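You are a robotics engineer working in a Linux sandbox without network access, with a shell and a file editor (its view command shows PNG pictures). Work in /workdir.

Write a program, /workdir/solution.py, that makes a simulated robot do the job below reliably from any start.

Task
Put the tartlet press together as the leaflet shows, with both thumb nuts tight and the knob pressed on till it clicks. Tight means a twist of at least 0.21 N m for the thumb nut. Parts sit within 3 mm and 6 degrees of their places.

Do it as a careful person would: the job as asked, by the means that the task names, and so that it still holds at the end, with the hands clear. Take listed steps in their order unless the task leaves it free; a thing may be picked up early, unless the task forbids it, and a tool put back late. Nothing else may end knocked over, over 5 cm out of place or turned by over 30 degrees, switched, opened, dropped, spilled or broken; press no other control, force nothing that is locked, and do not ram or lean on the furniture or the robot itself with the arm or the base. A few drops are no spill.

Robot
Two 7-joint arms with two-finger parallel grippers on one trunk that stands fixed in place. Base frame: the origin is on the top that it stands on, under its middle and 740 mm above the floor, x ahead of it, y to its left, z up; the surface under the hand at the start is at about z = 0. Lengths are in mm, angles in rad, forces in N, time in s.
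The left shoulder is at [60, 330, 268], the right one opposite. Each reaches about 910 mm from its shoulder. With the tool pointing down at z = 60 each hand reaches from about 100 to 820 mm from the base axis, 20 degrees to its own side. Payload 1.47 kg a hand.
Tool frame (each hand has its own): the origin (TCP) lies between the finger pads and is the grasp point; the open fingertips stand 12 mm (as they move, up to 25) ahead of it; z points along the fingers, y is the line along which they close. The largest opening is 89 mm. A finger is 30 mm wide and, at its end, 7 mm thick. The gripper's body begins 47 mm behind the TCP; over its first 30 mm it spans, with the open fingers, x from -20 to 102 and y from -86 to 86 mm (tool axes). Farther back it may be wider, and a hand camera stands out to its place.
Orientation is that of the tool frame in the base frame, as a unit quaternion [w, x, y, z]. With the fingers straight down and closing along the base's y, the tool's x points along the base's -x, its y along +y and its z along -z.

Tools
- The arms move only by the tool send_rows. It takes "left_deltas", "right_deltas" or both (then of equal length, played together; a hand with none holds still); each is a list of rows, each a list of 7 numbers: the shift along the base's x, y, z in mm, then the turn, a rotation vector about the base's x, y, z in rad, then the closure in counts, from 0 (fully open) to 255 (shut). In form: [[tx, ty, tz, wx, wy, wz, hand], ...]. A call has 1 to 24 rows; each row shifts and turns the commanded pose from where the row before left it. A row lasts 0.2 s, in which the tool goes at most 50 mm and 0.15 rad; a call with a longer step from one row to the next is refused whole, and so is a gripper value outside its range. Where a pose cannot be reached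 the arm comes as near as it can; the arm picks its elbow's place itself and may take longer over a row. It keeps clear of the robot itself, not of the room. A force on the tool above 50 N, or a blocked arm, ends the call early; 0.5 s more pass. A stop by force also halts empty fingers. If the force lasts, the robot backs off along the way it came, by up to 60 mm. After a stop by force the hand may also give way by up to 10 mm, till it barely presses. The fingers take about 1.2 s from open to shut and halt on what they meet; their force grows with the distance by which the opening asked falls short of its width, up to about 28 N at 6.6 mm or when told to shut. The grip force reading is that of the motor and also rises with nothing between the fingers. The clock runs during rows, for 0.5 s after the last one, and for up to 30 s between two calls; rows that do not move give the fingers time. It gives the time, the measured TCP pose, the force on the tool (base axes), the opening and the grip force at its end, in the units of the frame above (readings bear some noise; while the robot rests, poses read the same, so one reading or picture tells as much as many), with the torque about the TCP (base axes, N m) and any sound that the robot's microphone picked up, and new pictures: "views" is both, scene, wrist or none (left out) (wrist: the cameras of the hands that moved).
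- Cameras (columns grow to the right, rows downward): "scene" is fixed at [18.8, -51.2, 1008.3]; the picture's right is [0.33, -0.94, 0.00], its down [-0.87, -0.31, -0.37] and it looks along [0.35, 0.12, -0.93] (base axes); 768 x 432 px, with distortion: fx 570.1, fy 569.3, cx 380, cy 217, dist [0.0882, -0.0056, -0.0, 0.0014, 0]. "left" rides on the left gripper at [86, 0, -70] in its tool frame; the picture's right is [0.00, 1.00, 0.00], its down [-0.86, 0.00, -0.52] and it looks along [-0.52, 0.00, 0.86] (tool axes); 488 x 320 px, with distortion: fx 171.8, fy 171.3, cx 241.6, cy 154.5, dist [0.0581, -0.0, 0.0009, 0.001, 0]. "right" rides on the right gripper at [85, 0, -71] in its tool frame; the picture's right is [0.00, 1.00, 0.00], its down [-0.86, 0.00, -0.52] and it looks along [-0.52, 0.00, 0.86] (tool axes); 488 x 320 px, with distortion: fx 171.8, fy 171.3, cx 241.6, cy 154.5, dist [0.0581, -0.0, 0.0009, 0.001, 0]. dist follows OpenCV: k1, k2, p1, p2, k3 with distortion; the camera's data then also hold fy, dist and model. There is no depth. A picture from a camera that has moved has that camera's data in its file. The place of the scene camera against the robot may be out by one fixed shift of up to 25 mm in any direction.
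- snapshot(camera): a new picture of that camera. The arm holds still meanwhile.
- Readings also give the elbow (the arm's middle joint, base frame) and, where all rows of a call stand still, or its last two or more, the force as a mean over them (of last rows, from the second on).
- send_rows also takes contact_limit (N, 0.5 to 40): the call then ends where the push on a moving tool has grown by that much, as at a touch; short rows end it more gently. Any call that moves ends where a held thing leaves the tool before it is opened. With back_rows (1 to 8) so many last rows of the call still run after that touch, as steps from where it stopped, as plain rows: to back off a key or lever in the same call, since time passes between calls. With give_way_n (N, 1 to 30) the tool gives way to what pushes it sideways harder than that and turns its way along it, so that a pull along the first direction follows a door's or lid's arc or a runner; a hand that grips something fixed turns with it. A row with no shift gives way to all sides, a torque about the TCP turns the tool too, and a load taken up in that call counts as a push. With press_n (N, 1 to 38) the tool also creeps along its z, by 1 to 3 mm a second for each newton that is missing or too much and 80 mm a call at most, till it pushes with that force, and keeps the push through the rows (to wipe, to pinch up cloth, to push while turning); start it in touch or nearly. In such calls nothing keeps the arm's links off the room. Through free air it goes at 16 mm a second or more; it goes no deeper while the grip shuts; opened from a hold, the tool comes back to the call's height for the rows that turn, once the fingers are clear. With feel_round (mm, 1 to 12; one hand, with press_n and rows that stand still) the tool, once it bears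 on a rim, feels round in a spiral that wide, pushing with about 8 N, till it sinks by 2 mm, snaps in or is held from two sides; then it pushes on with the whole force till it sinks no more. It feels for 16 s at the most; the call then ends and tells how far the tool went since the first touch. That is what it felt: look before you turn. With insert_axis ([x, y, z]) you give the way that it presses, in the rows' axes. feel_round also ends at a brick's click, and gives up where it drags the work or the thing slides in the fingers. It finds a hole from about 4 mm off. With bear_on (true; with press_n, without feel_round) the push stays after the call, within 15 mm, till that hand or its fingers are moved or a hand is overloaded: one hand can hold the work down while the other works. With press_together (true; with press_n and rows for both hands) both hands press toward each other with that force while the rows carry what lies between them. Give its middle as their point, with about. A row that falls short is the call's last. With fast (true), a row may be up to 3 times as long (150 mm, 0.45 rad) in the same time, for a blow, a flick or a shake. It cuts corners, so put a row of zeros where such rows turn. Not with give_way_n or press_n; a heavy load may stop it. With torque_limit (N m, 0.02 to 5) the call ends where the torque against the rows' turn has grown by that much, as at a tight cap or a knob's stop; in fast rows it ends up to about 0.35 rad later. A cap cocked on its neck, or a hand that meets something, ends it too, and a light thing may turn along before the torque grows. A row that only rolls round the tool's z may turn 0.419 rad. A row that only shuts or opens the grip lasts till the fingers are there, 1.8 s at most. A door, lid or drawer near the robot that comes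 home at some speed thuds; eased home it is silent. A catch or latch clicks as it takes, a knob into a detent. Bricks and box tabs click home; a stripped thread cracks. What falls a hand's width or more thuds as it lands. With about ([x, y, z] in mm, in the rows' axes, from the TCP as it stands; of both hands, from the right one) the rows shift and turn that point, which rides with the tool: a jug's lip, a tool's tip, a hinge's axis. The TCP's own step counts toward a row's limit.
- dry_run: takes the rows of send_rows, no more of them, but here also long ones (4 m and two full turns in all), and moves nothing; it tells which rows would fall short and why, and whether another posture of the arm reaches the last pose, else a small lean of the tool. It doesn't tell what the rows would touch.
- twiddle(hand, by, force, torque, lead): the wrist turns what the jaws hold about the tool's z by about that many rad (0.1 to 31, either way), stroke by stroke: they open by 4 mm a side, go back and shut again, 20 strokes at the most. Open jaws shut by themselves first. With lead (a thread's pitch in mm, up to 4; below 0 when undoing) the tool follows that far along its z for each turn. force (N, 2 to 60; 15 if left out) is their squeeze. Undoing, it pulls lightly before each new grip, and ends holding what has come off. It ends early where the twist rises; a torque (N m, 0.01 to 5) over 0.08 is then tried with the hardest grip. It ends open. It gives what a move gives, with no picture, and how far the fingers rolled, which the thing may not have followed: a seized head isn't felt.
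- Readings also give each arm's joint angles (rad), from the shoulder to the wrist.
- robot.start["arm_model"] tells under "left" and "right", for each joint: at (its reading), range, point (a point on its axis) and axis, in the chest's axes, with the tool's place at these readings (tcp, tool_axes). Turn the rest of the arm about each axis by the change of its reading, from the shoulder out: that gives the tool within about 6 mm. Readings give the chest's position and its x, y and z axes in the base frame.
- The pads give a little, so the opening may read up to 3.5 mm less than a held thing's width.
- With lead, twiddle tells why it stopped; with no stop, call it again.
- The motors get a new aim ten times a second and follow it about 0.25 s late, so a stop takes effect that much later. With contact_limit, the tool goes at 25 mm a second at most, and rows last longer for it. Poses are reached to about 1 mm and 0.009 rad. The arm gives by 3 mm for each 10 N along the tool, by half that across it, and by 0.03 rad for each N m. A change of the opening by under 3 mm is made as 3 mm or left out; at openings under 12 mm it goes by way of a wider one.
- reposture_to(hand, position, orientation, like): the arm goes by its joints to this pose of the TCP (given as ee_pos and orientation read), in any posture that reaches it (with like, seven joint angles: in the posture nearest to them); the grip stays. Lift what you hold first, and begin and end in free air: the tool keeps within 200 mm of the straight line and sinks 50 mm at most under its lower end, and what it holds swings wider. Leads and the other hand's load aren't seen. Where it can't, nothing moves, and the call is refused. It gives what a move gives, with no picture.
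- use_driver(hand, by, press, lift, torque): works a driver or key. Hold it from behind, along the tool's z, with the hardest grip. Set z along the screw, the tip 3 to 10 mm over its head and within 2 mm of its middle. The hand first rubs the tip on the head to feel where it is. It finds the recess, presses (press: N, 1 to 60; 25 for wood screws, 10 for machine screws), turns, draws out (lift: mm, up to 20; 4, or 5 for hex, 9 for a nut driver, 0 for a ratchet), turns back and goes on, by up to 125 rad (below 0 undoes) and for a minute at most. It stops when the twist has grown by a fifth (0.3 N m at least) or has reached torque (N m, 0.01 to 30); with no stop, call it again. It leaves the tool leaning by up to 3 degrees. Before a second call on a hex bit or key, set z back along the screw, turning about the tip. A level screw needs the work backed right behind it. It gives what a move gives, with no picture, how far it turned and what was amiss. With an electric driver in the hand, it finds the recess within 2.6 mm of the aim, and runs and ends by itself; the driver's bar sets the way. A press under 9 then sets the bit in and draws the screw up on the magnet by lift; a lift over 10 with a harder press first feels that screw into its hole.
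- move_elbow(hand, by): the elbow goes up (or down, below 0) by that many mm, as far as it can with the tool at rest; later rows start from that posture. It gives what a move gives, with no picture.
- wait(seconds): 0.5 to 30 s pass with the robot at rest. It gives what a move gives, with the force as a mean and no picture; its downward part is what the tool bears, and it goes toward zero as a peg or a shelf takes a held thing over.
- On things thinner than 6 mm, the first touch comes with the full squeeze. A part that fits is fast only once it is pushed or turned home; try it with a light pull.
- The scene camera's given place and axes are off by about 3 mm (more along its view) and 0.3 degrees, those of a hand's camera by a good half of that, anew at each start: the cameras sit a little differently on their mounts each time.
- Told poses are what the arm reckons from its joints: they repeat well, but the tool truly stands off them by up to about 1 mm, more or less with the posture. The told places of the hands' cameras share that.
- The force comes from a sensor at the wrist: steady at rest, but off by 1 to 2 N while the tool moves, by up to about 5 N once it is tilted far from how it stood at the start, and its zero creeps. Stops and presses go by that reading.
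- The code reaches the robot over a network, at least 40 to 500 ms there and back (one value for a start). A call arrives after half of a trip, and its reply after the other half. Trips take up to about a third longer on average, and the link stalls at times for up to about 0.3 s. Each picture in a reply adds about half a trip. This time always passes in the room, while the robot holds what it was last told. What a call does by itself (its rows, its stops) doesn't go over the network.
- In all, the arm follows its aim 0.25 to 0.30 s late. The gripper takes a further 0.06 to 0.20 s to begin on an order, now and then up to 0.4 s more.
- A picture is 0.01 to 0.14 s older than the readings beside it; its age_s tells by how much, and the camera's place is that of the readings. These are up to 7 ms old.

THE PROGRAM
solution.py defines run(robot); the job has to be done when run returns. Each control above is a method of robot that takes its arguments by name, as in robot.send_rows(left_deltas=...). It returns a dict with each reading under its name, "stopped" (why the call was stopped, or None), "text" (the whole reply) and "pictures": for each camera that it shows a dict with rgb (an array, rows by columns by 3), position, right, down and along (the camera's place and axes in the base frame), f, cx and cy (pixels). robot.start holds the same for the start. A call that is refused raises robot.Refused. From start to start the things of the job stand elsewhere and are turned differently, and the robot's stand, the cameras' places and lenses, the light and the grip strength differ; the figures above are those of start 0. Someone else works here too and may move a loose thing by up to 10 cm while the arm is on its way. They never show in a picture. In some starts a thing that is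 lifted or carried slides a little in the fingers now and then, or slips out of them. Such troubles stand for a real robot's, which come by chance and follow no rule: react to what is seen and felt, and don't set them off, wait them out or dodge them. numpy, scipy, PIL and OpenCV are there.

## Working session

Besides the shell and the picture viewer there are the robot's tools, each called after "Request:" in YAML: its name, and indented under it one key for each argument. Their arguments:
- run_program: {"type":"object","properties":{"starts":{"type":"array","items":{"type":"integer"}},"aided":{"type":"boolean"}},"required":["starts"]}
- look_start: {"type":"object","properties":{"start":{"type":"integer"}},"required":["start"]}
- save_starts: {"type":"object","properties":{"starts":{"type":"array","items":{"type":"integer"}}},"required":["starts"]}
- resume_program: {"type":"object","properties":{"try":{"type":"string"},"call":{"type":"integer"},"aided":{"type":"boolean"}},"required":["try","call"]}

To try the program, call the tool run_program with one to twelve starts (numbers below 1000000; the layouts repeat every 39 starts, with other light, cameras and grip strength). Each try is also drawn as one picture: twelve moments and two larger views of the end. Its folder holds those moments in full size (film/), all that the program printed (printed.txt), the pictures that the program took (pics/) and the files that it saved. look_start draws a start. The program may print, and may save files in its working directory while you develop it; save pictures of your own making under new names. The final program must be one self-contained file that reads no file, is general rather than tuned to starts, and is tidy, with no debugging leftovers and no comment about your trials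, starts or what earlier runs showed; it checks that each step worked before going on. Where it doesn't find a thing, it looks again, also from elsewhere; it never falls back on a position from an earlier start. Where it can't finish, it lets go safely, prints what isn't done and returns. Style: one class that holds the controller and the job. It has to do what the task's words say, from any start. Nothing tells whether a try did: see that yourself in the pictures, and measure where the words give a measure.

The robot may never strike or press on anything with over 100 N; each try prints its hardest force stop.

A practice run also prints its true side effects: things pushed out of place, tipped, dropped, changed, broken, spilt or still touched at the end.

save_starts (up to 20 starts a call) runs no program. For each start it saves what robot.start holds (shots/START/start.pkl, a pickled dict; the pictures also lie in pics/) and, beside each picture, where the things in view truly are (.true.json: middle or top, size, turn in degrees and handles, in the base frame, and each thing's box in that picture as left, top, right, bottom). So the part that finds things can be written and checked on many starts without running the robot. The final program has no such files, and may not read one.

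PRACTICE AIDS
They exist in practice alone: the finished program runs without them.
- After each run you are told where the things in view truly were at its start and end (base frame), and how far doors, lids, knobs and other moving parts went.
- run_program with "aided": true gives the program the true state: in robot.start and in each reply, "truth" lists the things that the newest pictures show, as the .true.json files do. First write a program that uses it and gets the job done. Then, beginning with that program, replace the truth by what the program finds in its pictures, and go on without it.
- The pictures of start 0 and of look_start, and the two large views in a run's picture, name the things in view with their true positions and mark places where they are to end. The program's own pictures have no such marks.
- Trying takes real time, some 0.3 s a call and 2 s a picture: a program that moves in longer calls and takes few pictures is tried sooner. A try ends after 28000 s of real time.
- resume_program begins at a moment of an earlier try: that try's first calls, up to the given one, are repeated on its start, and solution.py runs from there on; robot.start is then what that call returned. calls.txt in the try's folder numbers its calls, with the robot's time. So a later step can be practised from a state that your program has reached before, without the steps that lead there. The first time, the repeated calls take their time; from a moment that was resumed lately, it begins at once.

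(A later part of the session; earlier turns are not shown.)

```bash
cd /workdir; ls runs/003_start0 runs/003_start0/pics; cut -c1-600 runs/003_start0/printed.txt | head -70; head -20 runs/003_start0/calls.txt | cut -c1-200
```

```text
runs/003_start0:
calls.txt
film
film.png
log.pkl
pics
printed.txt
solution.py

runs/003_start0/pics:
000_left.json
000_left.png
000_right.json
000_right.png
000_scene.json
000_scene.png
005_left.json
005_left.png
007_left.json
007_left.png
011_left.json
011_left.png
013_left.json
013_left.png
015_left.json
015_left.png
020_left.json
020_left.png
025_left.json
025_left.png
028_left.json
028_left.png
031_left.json
031_left.png
033_left.json
033_left.png
038_right.json
038_right.png
040_right.json
040_right.png
045_right.json
045_right.png
048_right.json
048_right.png
053_right.json
053_right.png
055_right.json
055_right.png
060_right.json
060_right.png
062_right.json
062_right.png
067_right.json
067_right.png
069_right.json
069_right.png
/workdir/runs/003_start0 ['.link', 'solution.py', 'printed.txt', 'pics'] 2
['Refused', 'start']
dict_keys(['stopped', 'text', 'clock', 'left_ee_pos', 'left_orientation', 'left_contact_force', 'left_torque', 'left_gripper_width', 'left_grasp_force', 'left_joint angles', 'left_elbow', 'right_ee_pos', 'right_orientation', 'right_contact_force', 'right_torque', 'right_gripper_width', 'right_grasp_force', 'right_joint angles', 'right_elbow', 'chest position', 'chest axes', 'truth', 'pictures', 'arm_model'])
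[{'name': 'tartlet press base', 'centre': [328.0, 105.0, 67.0], 'size': [180.0, 115.0, 133.0], 'yaw': 175.0, 'tilt': 0, 'foot_top_z': [0.0, 133.0]}, {'name': 'press die', 'centre': [99.0, 141.0, 12.0], 'size': [58.0, 58.0, 24.0], 'yaw': -82.0, 'tilt': 0, 'foot_top_z': [0.0, 24.0]}, {'name': 'fluted tartlet tin', 'centre': [424.0, 275.0, 11.0], 'size': [54.0, 54.0, 22.0], 'yaw': 21.0, 'tilt': 0, 'foot_top_z': [0.0, 22.0]}, {'name': 'press punch', 'centre': [379.0, 459.0, 58.0], 'size': [48.0, 48.0, 117.0], 'yaw': -48.0, 'tilt': 0, 'foot_top_z': [0.0, 117.0]}, {'name': 'spacer sleeve', 'centre':
right [ 350. -250.  300.] [350.0, -249.9, 300.1] None [0.642, -0.646, -0.276, 2.379, -0.171, 1.393, -2.695] 2.4
left [400. 300. 280.] [399.4, 299.9, 280.0] None [-0.714, -0.609, 0.637, 2.323, 0.356, 1.344, 2.889] 3.8
clock: 3.8
left_ee_pos: [399.4, 299.9, 280.0]
left_orientation: [0.0, 0.0, 1.0, 0.001]
left_contact_force: [0.2, 0.1, 0.1]
left_torque: [-0.02, 0.02, 0.0]
left_gripper_width: 88.8
left_grasp_force: 0.0
left_joint angles: [-0.714, -0.609, 0.637, 2.323, 0.356, 1.344, 2.889]
left_elbow: [-20.1, 219.1, 532.0]
right_ee_pos: [350.1, -249.7, 300.1]
right_orientation: [0.001, -0.001, 1.0, -0.002]
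right_contact_force: [0.0, 0.0, -0.1]
right_torque: [0.01, 0.0, 0.0]
right_gripper_width: 88.8
right_grasp_force: 0.1
right_joint angles: [0.642, -0.644, -0.276, 2.377, -0.171, 1.393, -2.695]
right_elbow: [-40.0, -423.0, 533.2]
left joints allow a turn about the tool's z of: [6.283, -1.047]
chest position: [-0.1, -0.0, 268.0]
chest axes: [[1.0, 0.0, 0.0], [0.0, 1.0, 0.0], [0.0, 0.0, 1.0]]
dict_keys(['stopped', 'text', 'clock', 'left_ee_pos', 'left_orientation', 'left_contact_force', 'left_torque', 'left_gripper_width', 'left_grasp_force', 'left_joint angles', 'left_elbow', 'right_ee_pos', 'right_orientation', 'right_contact_force', 'right_torque', 'right_gripper_width', 'right_grasp_force', 'right_joint angles', 'right_elbow', "left joints allow a turn about the tool's z of", 'chest position', 'chest axes', 'truth', 'pictures'])
left [500. 330. 210.] [500.4, 329.8, 210.3] None [-0.702, -0.428, 0.719, 2.576, 0.569, 0.504, 2.723] 5.2
taken dict_keys(['stopped', 'text', 'taken', 'truth', 'pictures'])
left [500. 150. 210.] [500.2, 151.1, 210.5] None [-0.909, -0.71, 1.285, 2.402, 0.845, 0.677, 2.983] 7.4
left [400. 250. 250.] [400.2, 250.1, 250.1] None [-0.881, -0.745, 0.883, 2.353, 0.565, 1.353, 2.855] 9.7
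left [328. 105. 200.] [327.9, 105.0, 199.0] None [-0.733, -1.122, 1.1, 2.412, 0.93, 1.518, 3.044] 11.3
left [328. 105. 160.] [328.2, 105.8, 160.0] None [-0.553, -0.792, 1.138, 2.508, 0.775, 1.175, 1.639] 14.4
left [328. 105.  70.] [330.3, 105.5, 136.7] stopped in row 2 (left hand): the force on the tool passed its limit at 50 N (the readings are from after the stop); the commanded pose is now the measured one [-0.581, -0.763, 1.211, 2.538, 0.812, 1.094, 1.635] 15.4
left [328. 105. 200.] [330.2, 105.1, 266.6] None [-0.527, -0.824, 0.915, 2.297, 0.623, 1.454, 1.682] 16.7
left [424. 275. 200.] [426.1, 276.3, 266.4] None [-1.194, -0.838, 0.995, 2.234, 0.675, 1.48, 2.677] 19.7
left [424. 275.  50.] [425.2, 275.8, 116.5] None [-1.276, -0.791, 1.361, 2.489, 0.904, 1.087, 2.606] 21.1
left [424. 275. 200.] [425.9, 276.1, 266.1] None [-1.178, -0.831, 0.99, 2.241, 0.67, 1.468, 2.683] 22.6
left [379. 459. 200.] [381.0, 458.4, 266.6] None [-1.356, -0.667, 0.773, 2.332, 0.457, 1.349, 2.332] 25.0
left [379. 459. 140.] [380.7, 459.6, 207.3] None [-1.367, -0.634, 0.864, 2.464, 0.51, 1.175, 2.32] 26.8
left [379. 459.  70.] [380.9, 459.6, 137.5] None [-1.422, -0.524, 1.021, 2.581, 0.559, 0.937, 2.32] 27.9
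left [379. 459. 200.] [381.1, 459.9, 266.7] None [-1.374, -0.677, 0.782, 2.332, 0.469, 1.351, 2.32] 29.2
left [215. 455. 200.] [216.4, 455.5, 266.4] None [-1.375, -1.161, 0.419, 2.658, 0.384, 1.604, 2.459] 30.6
left [215. 455. 130.] [216.6, 455.5, 197.4] None [-1.323, -1.185, 0.518, 2.852, 0.476, 1.443, 2.463] 31.7
left [400. 420. 280.] [402.4, 421.2, 346.5] None [-1.37, -0.67, 0.773, 2.077, 0.445, 1.585, 2.428] 33.6
right [ 445. -248.  200.] [445.5, -247.7, 200.3] None [0.672, -0.243, -0.436, 2.354, -0.124, 1.011, -2.833] 35.8
right [ 445. -248.   55.] [445.2, -247.8, 55.8] None [0.672, 0.087, -0.454, 2.52, 0.068, 0.546, -2.981] 37.1
right [ 445. -248.   20.] [446.2, -247.9, 20.9] None [0.642, 0.202, -0.407, 2.524, 0.182, 0.438, -3.067] 38.0
right [ 445. -248.  200.] [445.3, -247.9, 200.9] None [0.646, -0.246, -0.412, 2.36, -0.12, 1.007, -2.836] 39.6
right [515. -36. 200.] [515.7, -37.4, 200.3] None [0.777, 0.267, -0.229, 1.791, 0.065, 1.091, -2.618] 42.0
right [515. -36.  55.] [515.4, -36.3, 56.0] None [0.777, 0.48, -0.218, 1.937, 0.145, 0.74, -2.669] 44.1
right [515. -36.  20.] [516.2, -36.1, 20.8] None [0.756, 0.553, -0.194, 1.941, 0.161, 0.663, -2.679] 45.2
right [515. -36. 200.] [515.3, -35.8, 199.7] None [0.792, 0.271, -0.243, 1.792, 0.07, 1.087, -2.618] 46.7
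right [ 302. -329.  200.] [302.1, -329.5, 199.6] None [0.487, -0.909, -0.419, 2.779, -0.347, 1.243, -2.812] 49.1
right [ 302. -329.   55.] [302.1, -329.2, 55.6] None [0.48, -0.499, -0.625, 3.014, -0.517, 0.611, -2.791] 50.5
right [ 302. -329.   20.] [302.3, -329.7, 21.0] None [0.529, -0.286, -0.689, 3.028, -0.511, 0.384, -2.805] 51.4
right [ 302. -329.  200.] [302.3, -328.8, 200.6] None [0.49, -0.909, -0.415, 2.777, -0.349, 1.244, -2.805] 52.9
right [226. -77. 200.] [226.6, -77.4, 200.7] None [0.887, -0.562, 0.094, 2.632, 0.054, 1.072, -2.204] 55.4
right [226. -77.  55.] [226.9, -78.1, 55.8] None [0.88, -0.199, 0.117, 2.836, 0.044, 0.504, -2.187] 57.0
right [226. -77.  20.] [226.8, -77.5, 20.9] None [0.867, -0.051, 0.124, 2.845, 0.012, 0.349, -2.164] 58.7
right [226. -77. 200.] [226.2, -77.5, 200.2] None [0.888, -0.564, 0.094, 2.634, 0.054, 1.068, -2.203] 60.2
right [168. -53. 200.] [168.0, -53.1, 200.7] None [0.948, -0.595, 0.232, 2.642, 0.141, 1.087, -2.068] 61.2
right [168. -53.  55.] [167.8, -53.3, 55.8] None [0.932, -0.223, 0.297, 2.85, 0.129, 0.515, -2.035] 62.6
right [168. -53.  20.] [169.1, -53.3, 21.0] None [0.899, -0.07, 0.312, 2.861, 0.058, 0.353, -1.99] 63.5
right [168. -53. 200.] [168.2, -53.0, 201.1] None [0.953, -0.599, 0.225, 2.644, 0.141, 1.086, -2.07] 65.0
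{'stopped': None, 'text': "right hand would fall short: row 2, 3 (row 2: the arm would meet the robot's body; short by 180.0 mm and 0.0 rad; another posture of the arm reaches the last pose)", 'right hand would fall short': "row 2, 3 (row 2: the arm would meet the robot's body; short by 180.0 mm and 0.0 rad; another posture of the arm reaches the last pose)", 'truth': [{'name': 'tartlet press base', 'centre': [328.0, 105.0, 67.0], 'size': [180.0, 115.0, 133.0], 'yaw': 175.0, 'tilt': 0, 'foot_top_z': [0.0, 133.0]}, {'name': 'press die', 'centre': [99.0, 141.0, 12.0], 'size': [58.0, 58.0, 24.0],
1 2.4 s send_rows
2 3.8 s send_rows
3 5.2 s send_rows
4 5.2 s snapshot
5 7.4 s send_rows
6 7.5 s snapshot
7 9.7 s send_rows
8 11.3 s send_rows
9 11.3 s snapshot
10 14.4 s send_rows
11 14.4 s snapshot
12 15.4 s send_rows
13 15.5 s snapshot
14 16.7 s send_rows
15 19.7 s send_rows
16 21.1 s send_rows
17 21.2 s snapshot
18 22.6 s send_rows
19 25.0 s send_rows
20 26.8 s send_rows
```

View /workdir/runs/003_start0/film.png

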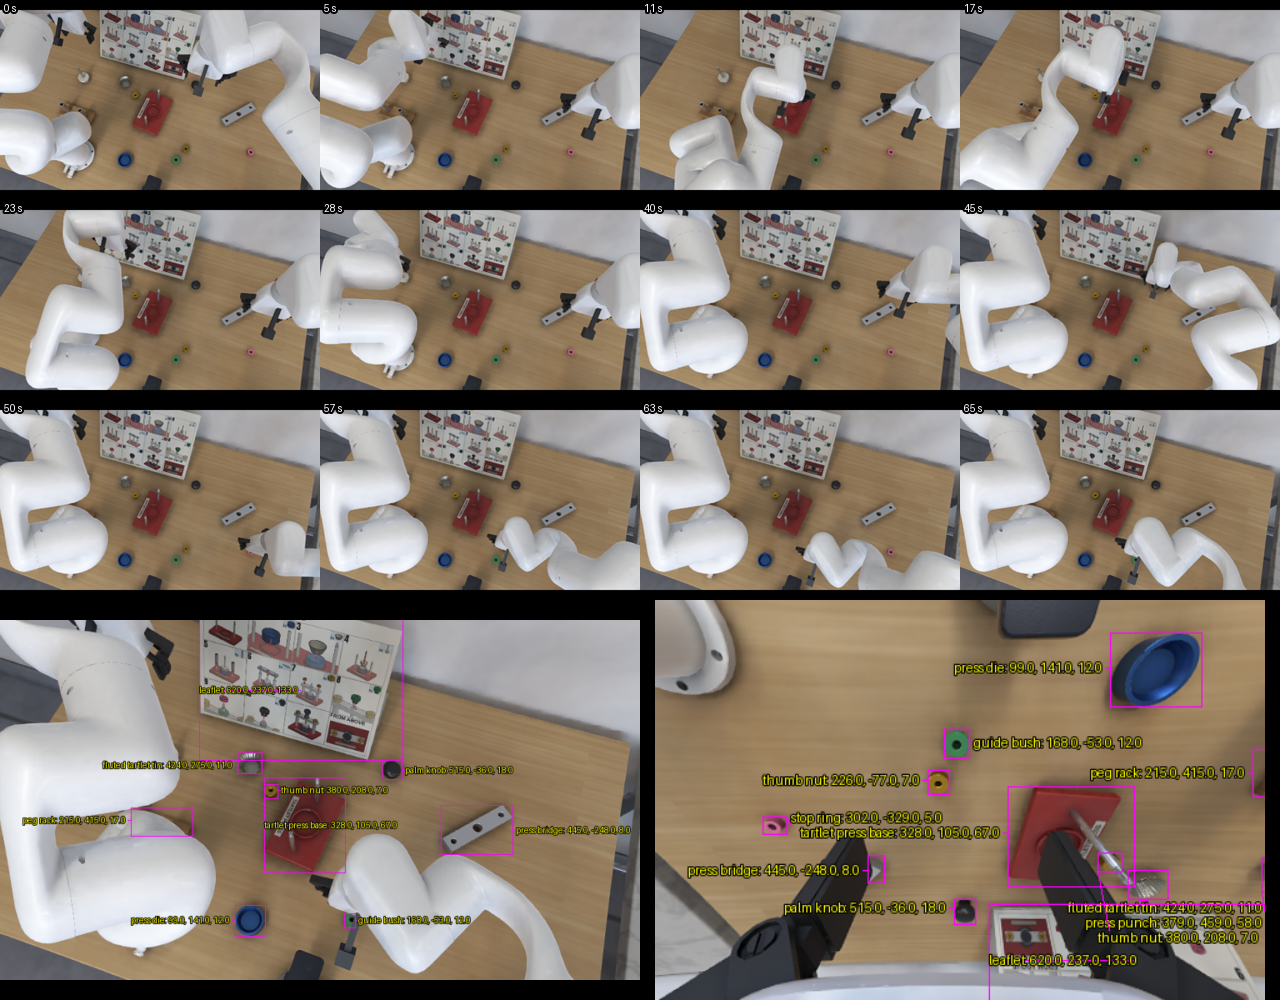

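```bash
cd /workdir; python3 -c "
import pickle,cv2,numpy as np
L=pickle.load(open('runs/003_start0/log.pkl','rb'))
ims={n:list(r['pictures'].values())[0]['rgb'][:,:,::-1] for n,r in L}
print(list(ims))
cv2.imwrite('tmp/a.png',np.vstack([cv2.resize(ims[n][::-1,::-1],None,fx=2.5,fy=2.5,interpolation=cv2.INTER_CUBIC) for n in ('leaf1','leaf2')]))
N=list(ims)[2:]
cv2.imwrite('tmp/b.png',np.vstack([np.hstack([ims[n] for n in N[k:k+3]]) for k in range(0,18,3)]))
"
```

```text
['leaf1', 'leaf2', 'base1', 'base2', 'base3', 'tin', 'punch', 'punch2', 'sleeve0', 'sleeve', 'bridge', 'bridge2', 'knob', 'knob2', 'ring', 'ring2', 'nut', 'nut2', 'bush', 'bush2']
```

View /workdir/tmp/a.png

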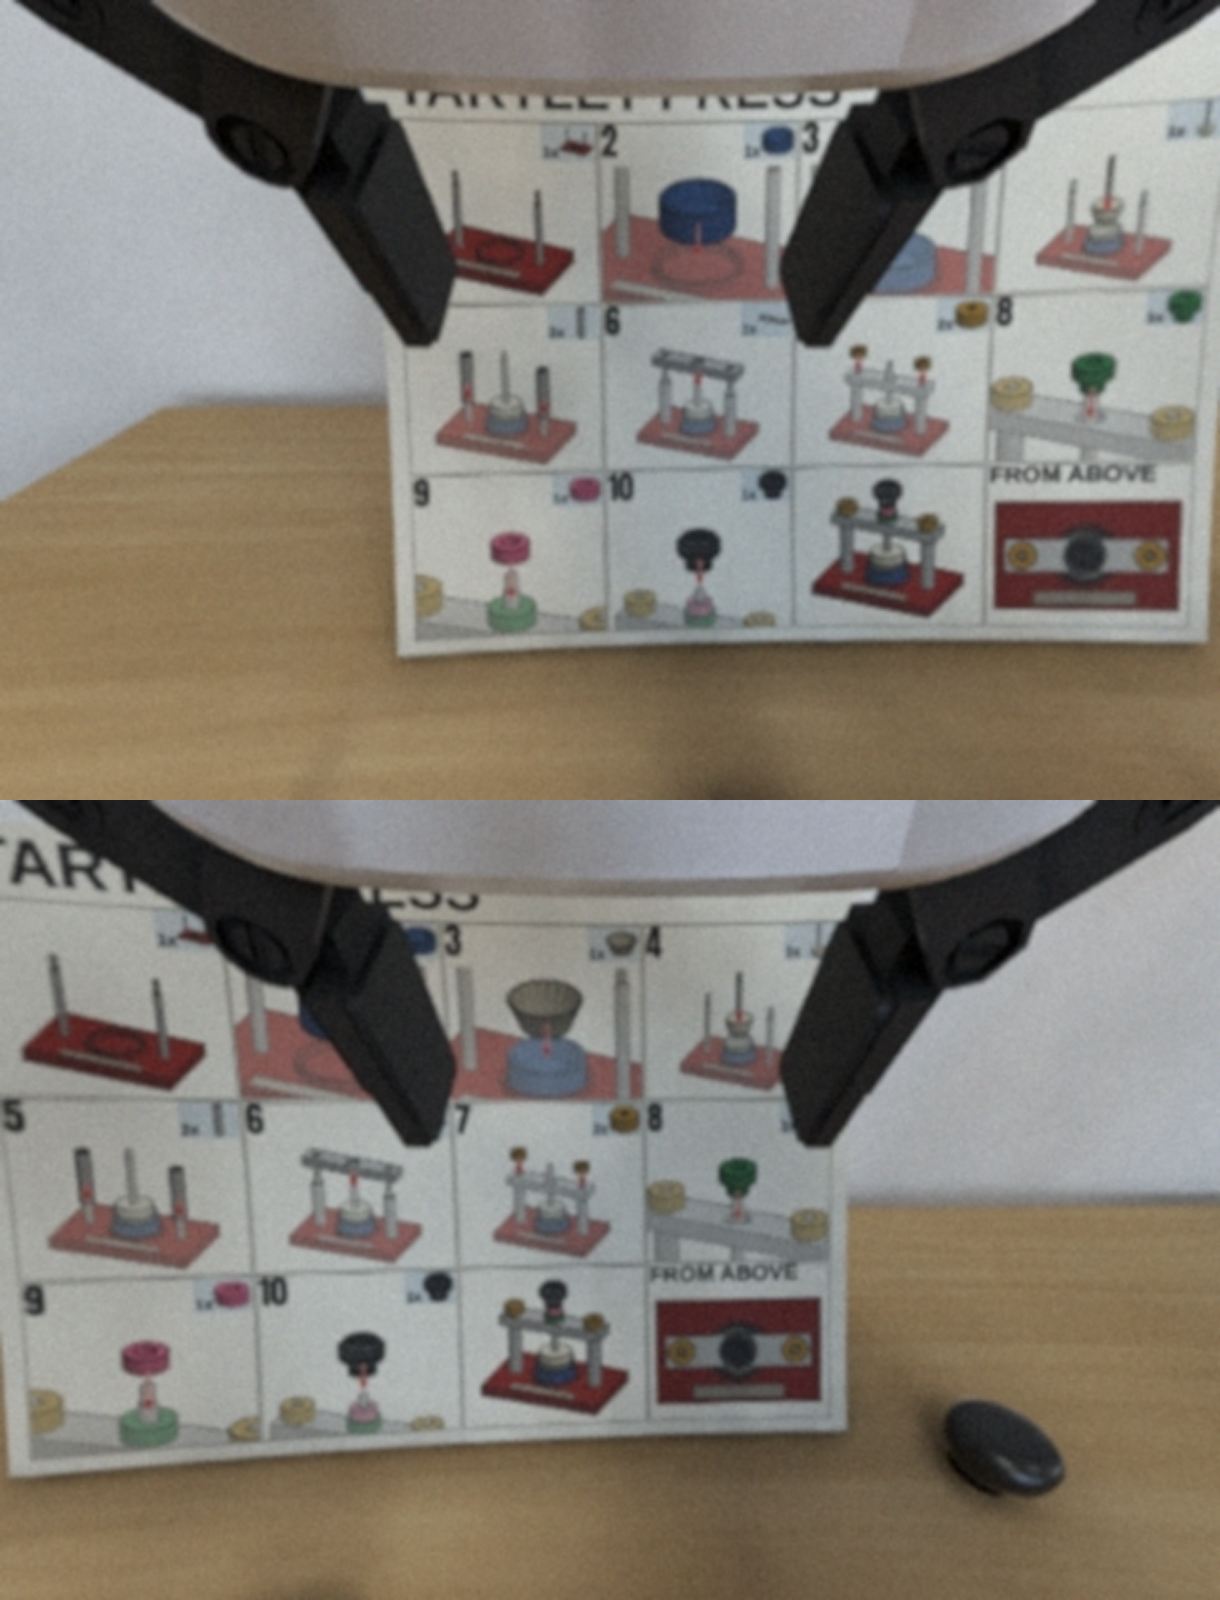

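View /workdir/tmp/b.png

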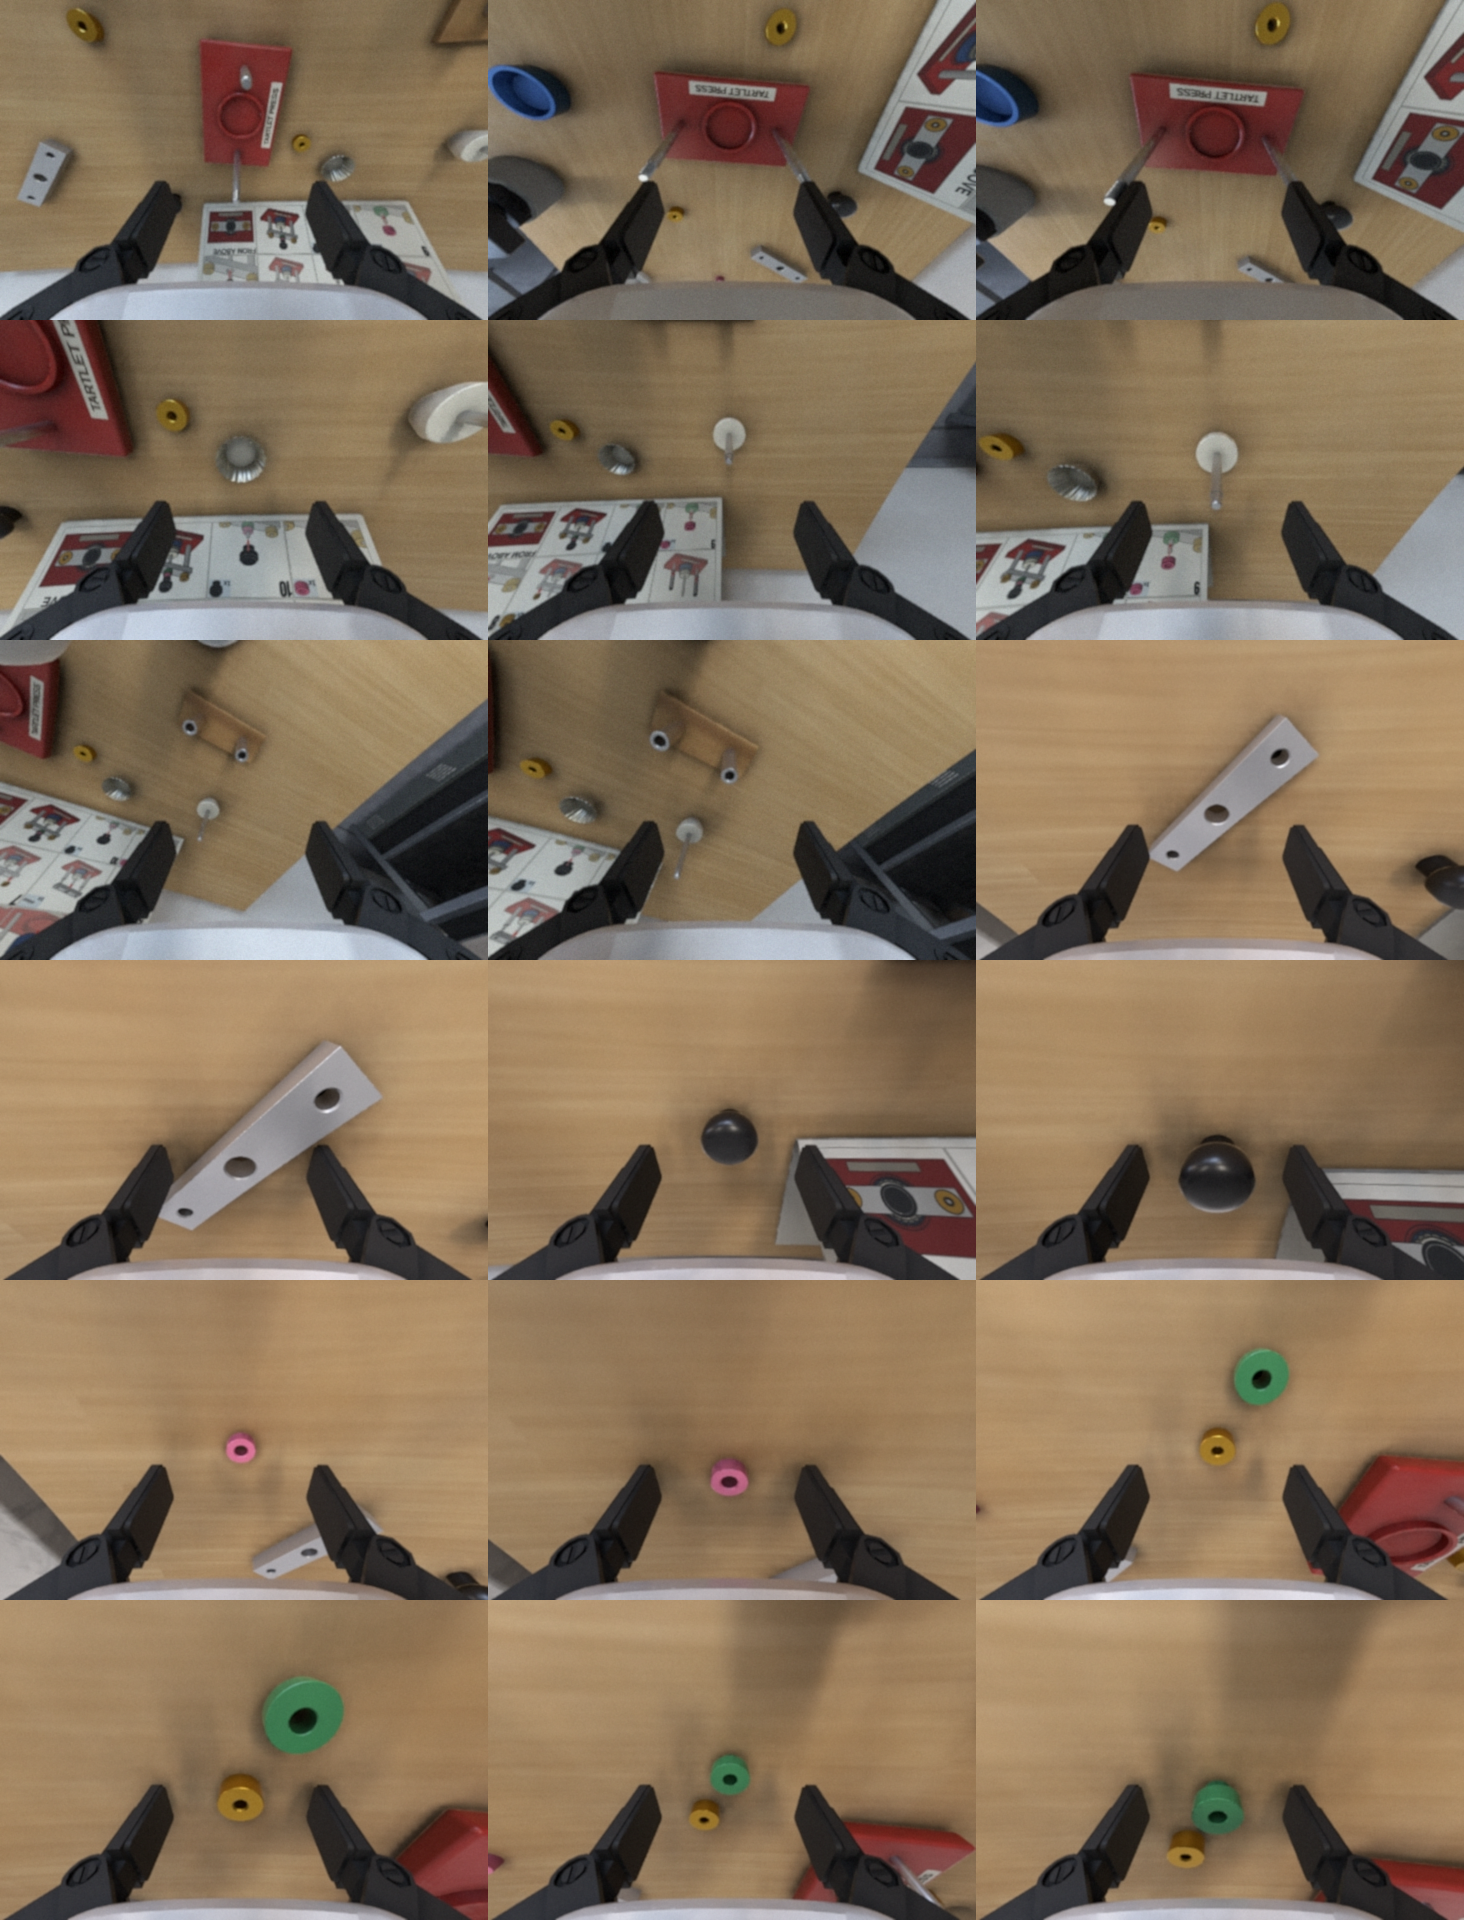

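```bash
cd /workdir; mkdir -p dev; cat > dev/camlib.py <<'E'
import numpy as np, cv2
def proj(c,P):
    P=np.asarray(P,float); d=P-c['position']
    x=d@c['right'];y=d@c['down'];z=d@c['along']
    z=np.where(z<1e-3,1e-3,z)
    x=x/z;y=y/z;k1,k2,p1,p2,k3=c['dist'];r2=x*x+y*y
    f=1+r2*(k1+r2*(k2+r2*k3))
    xd=x*f+2*p1*x*y+p2*(r2+2*x*x);yd=y*f+p1*(r2+2*y*y)+2*p2*x*y
    return np.stack([c['f']*xd+c['cx'],c['fy']*yd+c['cy']],-1)
def rect(c,o,u,v,w,h,k=5,grid=10):
    """picture of plane o + a u + b v, a in +-w, b in +-h (b up)"""
    a=np.arange(-w*k,w*k)/k;b=-np.arange(-h*k,h*k)/k
    A,B=np.meshgrid(a,b)
    P=np.asarray(o,float)+A[...,None]*np.asarray(u,float)+B[...,None]*np.asarray(v,float)
    q=proj(c,P).astype(np.float32)
    im=cv2.remap(np.ascontiguousarray(c['rgb'][:,:,::-1]),q[...,0],q[...,1],cv2.INTER_CUBIC)
    if grid:
        ov=im.copy()
        for g in range(-(w//grid)*grid,w+1,grid): cv2.line(ov,(int((g+w)*k),0),(int((g+w)*k),im.shape[0]),(0,255,255) if g==0 else (255,255,255),1)
        for g in range(-(h//grid)*grid,h+1,grid): cv2.line(ov,(0,int((g+h)*k)),(im.shape[1],int((g+h)*k)),(0,255,255) if g==0 else (255,255,255),1)
        im=cv2.addWeighted(im,.7,ov,.3,0)
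    return im
E
python3 -c "
import sys;sys.path.insert(0,'dev')
from camlib import *
import pickle
L={n:list(r['pictures'].values())[0] for n,r in pickle.load(open('runs/003_start0/log.pkl','rb'))}
a=np.radians(175);u=np.array([np.cos(a),np.sin(a),0]);v=np.array([-u[1],u[0],0])
A=np.hstack([rect(L['base3'],[328,105,16],u,v,100,70,4),rect(L['base3'],[328,105,70],u,[0,0,1],100,70,4)])
a=np.radians(-41);u=np.array([np.cos(a),np.sin(a),0]);v=np.array([-u[1],u[0],0])
B=rect(L['bridge2'],[445,-248,16],u,v,100,25,8)
C=np.hstack([rect(L[n],p,[0,1,0],[-1,0,0],25,25,8,5) for n,p in (('ring2',[302,-329,10.5]),('nut2',[226,-77,14]),('nut2',[168,-53,24]),('knob2',[515,-36,25]))])
cv2.imwrite('tmp/a.png',np.vstack([A,B,C]))
"
```

```text
(no output)
```

View /workdir/tmp/a.png

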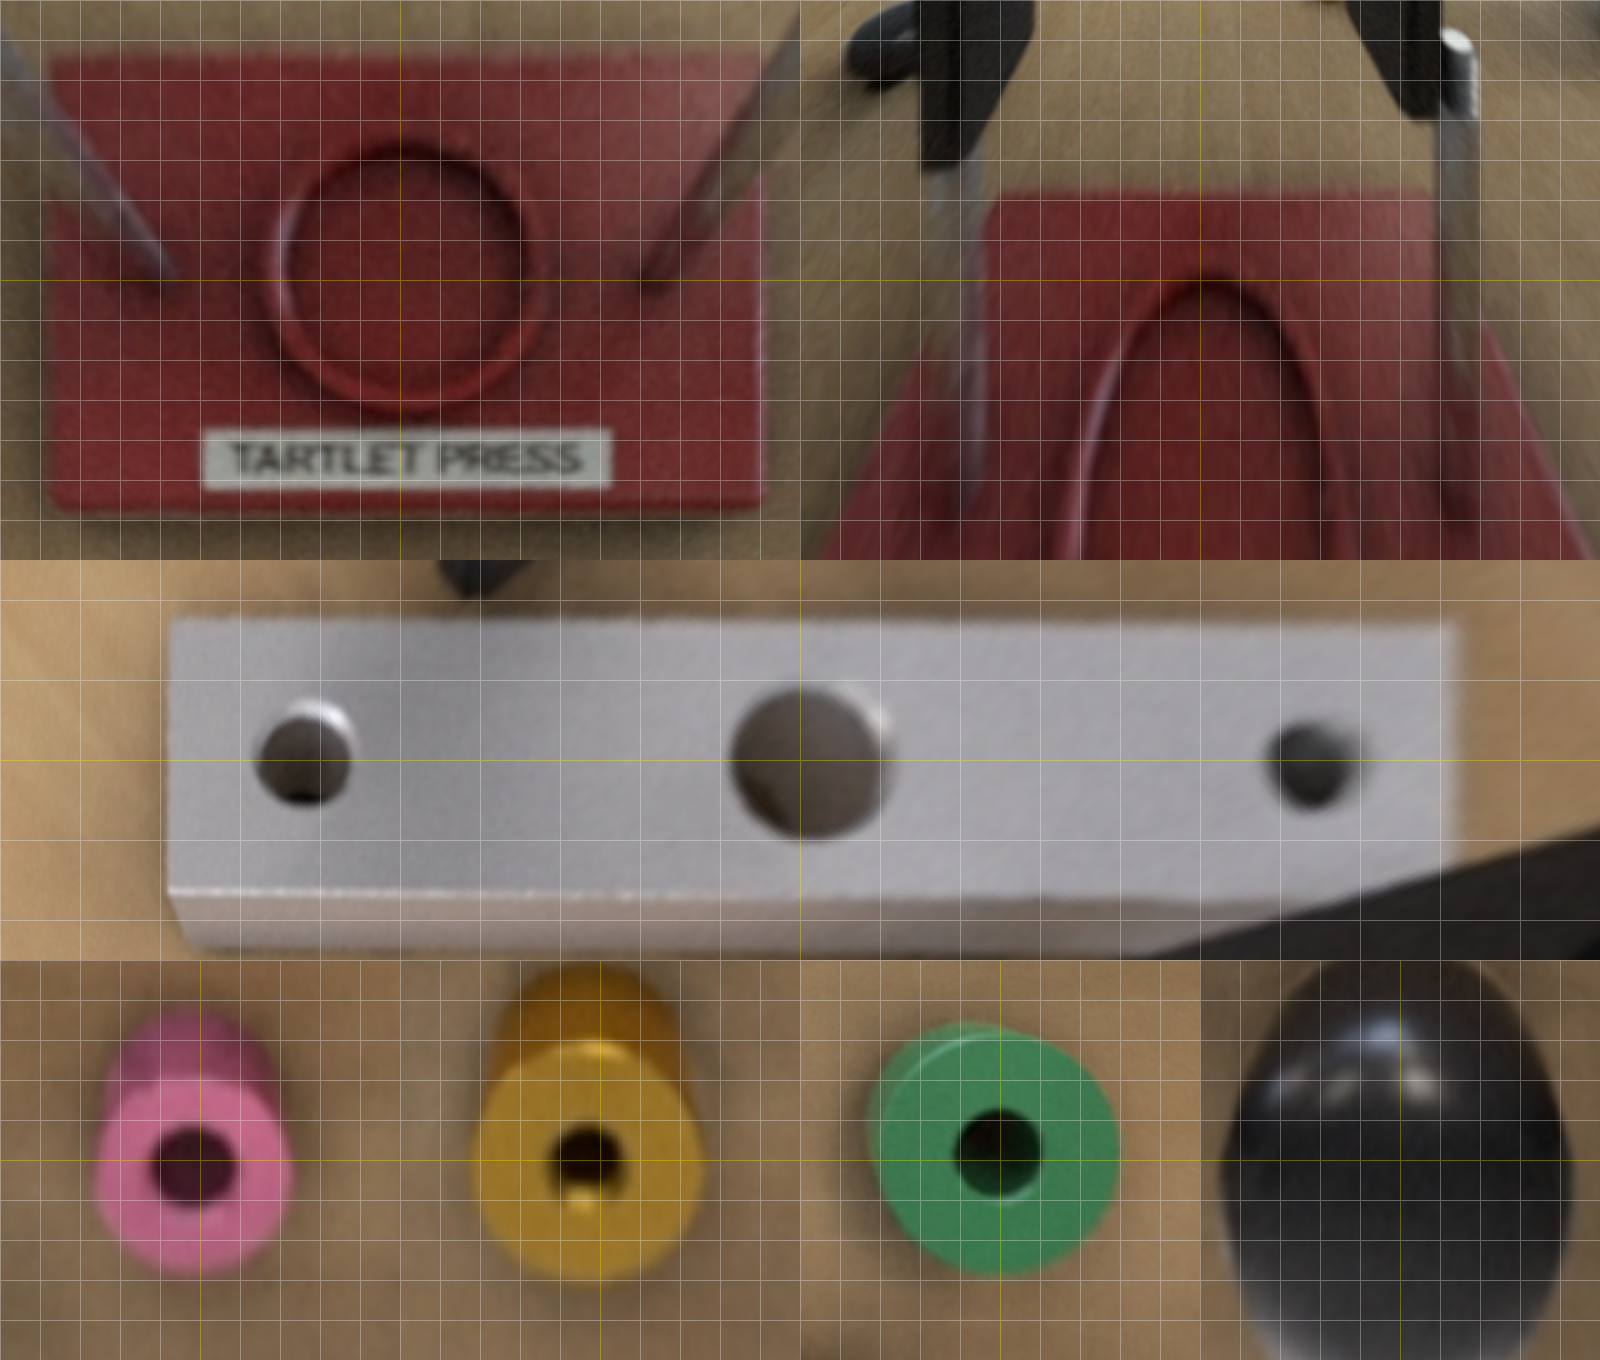

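```bash
cd /workdir; cat > dev/xbase.py <<'E'
import numpy as np, pickle, os, time
from scipy.spatial.transform import Rotation as Rot
def Rq(q): return Rot.from_quat([q[1],q[2],q[3],q[0]])
def down(yaw,tilt=0):
    return Rot.from_euler('z',yaw)*Rot.from_euler('y',np.pi)*Rot.from_euler('y',tilt)
class X:
    def __init__(s,robot):
        s.r=robot; s.st=robot.start; s.log=[]; s.g={'left':0,'right':0}; s.js=[]
        s.p={h:np.array(s.st[h+'_ee_pos']) for h in('left','right')}
        s.R={h:Rq(s.st[h+'_orientation']) for h in('left','right')}
    def sync(s,h):
        s.p[h]=np.array(s.st[h+'_ee_pos']);s.R[h]=Rq(s.st[h+'_orientation'])
    def rep(s,h,tag=''):
        st=s.st
        print(tag,h,st[h+'_ee_pos'],'F',st[h+'_contact_force'],'T',st[h+'_torque'],'w',st[h+'_gripper_width'],st[h+'_grasp_force'],st['stopped'],st['clock'],{k:v for k,v in st.items() if not(k.startswith(('left_','right_','chest','left joints','right joints')) or k in('truth','text','pictures','clock','stopped'))})
    def move(s,h,p=None,R=None,g=None,step=45,rs=.14,**k):
        if g is not None: s.g[h]=g
        p=s.p[h] if p is None else np.array([a if a is not None else b for a,b in zip(p,s.p[h])],float)
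        R=s.R[h] if R is None else R
        d=p-s.p[h];w=(R*s.R[h].inv()).as_rotvec()
        n=int(max(1,np.ceil(np.linalg.norm(d)/step),np.ceil(np.linalg.norm(w)/rs)))
        row=[*(d/n),*(w/n),s.g[h]]
        s.p[h]=p;s.R[h]=R
        while n>0:
            m=min(n,24);n-=m
            s.st=s.r.send_rows(**{h+'_deltas':[list(map(float,row))]*m},**k)
            if s.st['stopped']: s.sync(h);break
        s.rep(h,str(np.round(p,1)))
    def still(s,h,n,**k):
        s.st=s.r.send_rows(**{h+'_deltas':[[0,0,0,0,0,0,s.g[h]]]*n},**k); s.rep(h,'still')
    def snap(s,h,name):
        r=s.r.snapshot(camera=h); s.log.append((name,r,s.st)); pickle.dump(s.log,open('log.pkl','wb')); return r
E
cat dev/xbase.py > solution.py; cat >> solution.py <<'E'
def run(robot):
    x=X(robot);L='left';R='right';H=np.pi/2
    x.move(R,[380,-150,250],down(0))
    for g in (0,40,80,120,160,200,230,255):
        x.move(R,[380,-150,40],g=g); x.move(R)
        x.move(R,[380,-150,5],step=2,contact_limit=3)
        x.move(R,[380,-150,40])
    x.move(R,[380,-150,220],g=0)
    x.move(L,[380,330,300],down(-.7))
    x.move(L,[380,60,330],down(-H,-1.03))
    for g in (0,90,190):
        x.move(R,g=g)
        for k,y in enumerate((0,H)):
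            x.move(R,R=down(y)); x.snap(L,f'grip{g}_{k}')
    x.move(L,[380,0,280])
    for n,p,z,g in (('knob',[515,-36],40,150),('bush',[168,-53],40,190),('nut',[226,-77],26,195),('ring',[302,-329],27,205)):
        x.move(R,[*p,200],down(0),g=0)
        x.move(R,[*p,z]);x.move(R,g=g);x.move(R,[*p,200])
        x.move(R,[380,-45,232],down(H)); x.snap(L,n)
        x.move(R,[380,-45,275],down(H)); x.snap(L,n+'b'); x.snap(R,n+'h')
        x.move(R,[380,-100,220],down(H))
        x.move(R,[*p,200],down(0));x.move(R,[*p,z+.5]);x.move(R,g=0);x.move(R,[*p,200])
E
```

```text
(no output)
```

Request:
run_program:
  starts: [0]

```text
start 0: the program ran to its end; ended at 150 s after 108 calls; force stops 3, the hardest at 63 N; side effects: none; picture: runs/004_start0/film.png
truly, at the start (base frame, mm): tartlet press base middle [328.0, 105.0, 67.0], turned 175.0 degrees; press die middle [99.0, 141.0, 12.0], turned -82.0 degrees; fluted tartlet tin middle [424.0, 275.0, 11.0], turned 21.0 degrees; press punch middle [379.0, 459.0, 58.0], turned -48.0 degrees; spacer sleeve middle [214.0, 455.0, 52.0], turned -90.0 degrees; spacer sleeve middle [215.0, 375.0, 52.0], turned -90.0 degrees; press bridge middle [445.0, -248.0, 8.0], turned -41.0 degrees; guide bush middle [168.0, -53.0, 12.0], turned 151.0 degrees; stop ring middle [302.0, -329.0, 5.0], turned -154.0 degrees; thumb nut middle [380.0, 208.0, 7.0], turned -94.0 degrees; thumb nut middle [226.0, -77.0, 7.0], turned -147.0 degrees; palm knob middle [515.0, -36.0, 18.0], turned -129.0 degrees; leaflet middle [620.0, 237.0, 133.0], turned -88.0 degrees; peg rack middle [215.0, 415.0, 17.0], turned -90.0 degrees
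truly, at the end (base frame, mm): tartlet press base middle [328.0, 105.0, 67.0], turned 175.0 degrees; press die middle [99.0, 141.0, 12.0], turned -82.0 degrees; fluted tartlet tin middle [424.0, 275.0, 11.0], turned 21.0 degrees; spacer sleeve middle [214.0, 455.0, 52.0], turned -90.0 degrees; spacer sleeve middle [215.0, 375.0, 52.0], turned -90.0 degrees; press bridge middle [445.0, -248.0, 8.0], turned -41.0 degrees; guide bush middle [168.0, -53.0, 12.0], turned 151.0 degrees; stop ring middle [302.0, -329.0, 5.0], turned -155.0 degrees; thumb nut middle [380.0, 208.0, 7.0], turned -94.0 degrees; thumb nut middle [225.0, -78.0, 7.0], turned -145.0 degrees; palm knob middle [512.0, -38.0, 18.0], turned -148.0 degrees; leaflet middle [620.0, 237.0, 133.0], turned -88.0 degrees
rdest at 63 N'}
[ 380. -100.  220.] right [380.8, -100.0, 220.8] F [-0.4, 0.2, -1.0] T [-0.02, -0.06, 0.0] w 27.5 27.6 None 121.5 {'stops so far': '3, the hardest at 63 N'}
[226. -77. 200.] right [226.6, -77.7, 200.4] F [-0.2, -0.1, -1.0] T [0.01, -0.03, 0.01] w 27.5 27.3 None 124.5 {'stops so far': '3, the hardest at 63 N'}
[226.  -77.   26.5] right [226.2, -77.6, 26.7] F [-0.3, 0.4, -1.2] T [-0.06, -0.05, 0.01] w 27.5 27.0 None 125.9 {'stops so far': '3, the hardest at 63 N'}
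[226.  -77.   26.5] right [226.2, -77.4, 26.8] F [-0.2, 0.3, -0.5] T [-0.04, -0.04, 0.01] w 88.8 0.0 None 127.7 {'stops so far': '3, the hardest at 63 N'}
[226. -77. 200.] right [226.9, -77.7, 200.3] F [-0.2, 0.6, -0.5] T [-0.09, -0.03, 0.0] w 88.8 0.1 None 129.2 {'stops so far': '3, the hardest at 63 N'}
[ 302. -329.  200.] right [303.7, -328.0, 200.1] F [-0.2, 0.4, -0.6] T [-0.05, -0.03, 0.0] w 88.8 0.0 None 131.8 {'stops so far': '3, the hardest at 63 N'}
[ 302. -329.   27.] right [303.7, -329.3, 27.5] F [0.1, 0.3, -0.2] T [-0.05, 0.0, 0.01] w 88.8 0.1 None 134.0 {'stops so far': '3, the hardest at 63 N'}
[ 302. -329.   27.] right [303.7, -329.4, 27.3] F [0.1, 0.3, -0.1] T [-0.05, 0.01, 0.01] w 24.0 24.1 None 136.0 {'stops so far': '3, the hardest at 63 N'}
[ 302. -329.  200.] right [303.1, -328.9, 200.9] F [-0.2, 0.0, -0.4] T [0.0, -0.05, 0.0] w 24.0 23.9 None 137.4 {'stops so far': '3, the hardest at 63 N'}
[380. -45. 232.] right [382.5, -44.4, 232.1] F [0.0, 0.2, -0.8] T [-0.02, -0.02, 0.0] w 24.0 24.0 None 140.4 {'stops so far': '3, the hardest at 63 N'}
[380. -45. 275.] right [381.7, -45.0, 275.7] F [-0.1, 0.2, -0.5] T [-0.03, -0.02, 0.0] w 24.0 24.4 None 141.3 {'stops so far': '3, the hardest at 63 N'}
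[ 380. -100.  220.] right [380.9, -100.4, 220.0] F [-0.2, 0.4, -0.6] T [-0.06, -0.03, 0.0] w 24.0 24.0 None 142.5 {'stops so far': '3, the hardest at 63 N'}
[ 302. -329.  200.] right [302.9, -329.2, 200.6] F [0.2, 0.2, -0.1] T [-0.03, 0.02, 0.01] w 24.0 24.8 None 145.5 {'stops so far': '3, the hardest at 63 N'}
[ 302.  -329.    27.5] right [303.6, -328.8, 28.2] F [0.0, 0.1, -0.2] T [-0.03, -0.01, 0.01] w 24.0 23.9 None 146.9 {'stops so far': '3, the hardest at 63 N'}
[ 302.  -329.    27.5] right [303.3, -328.7, 28.1] F [-0.1, -0.1, -0.2] T [0.01, -0.03, 0.0] w 88.8 0.1 None 148.7 {'stops so far': '3, the hardest at 63 N'}
[ 302. -329.  200.] right [303.1, -328.9, 200.0] F [0.1, 0.0, -0.6] T [-0.02, -0.01, 0.01] w 88.8 0.0 None 150.1 {'stops so far': '3, the hardest at 63 N'}
```

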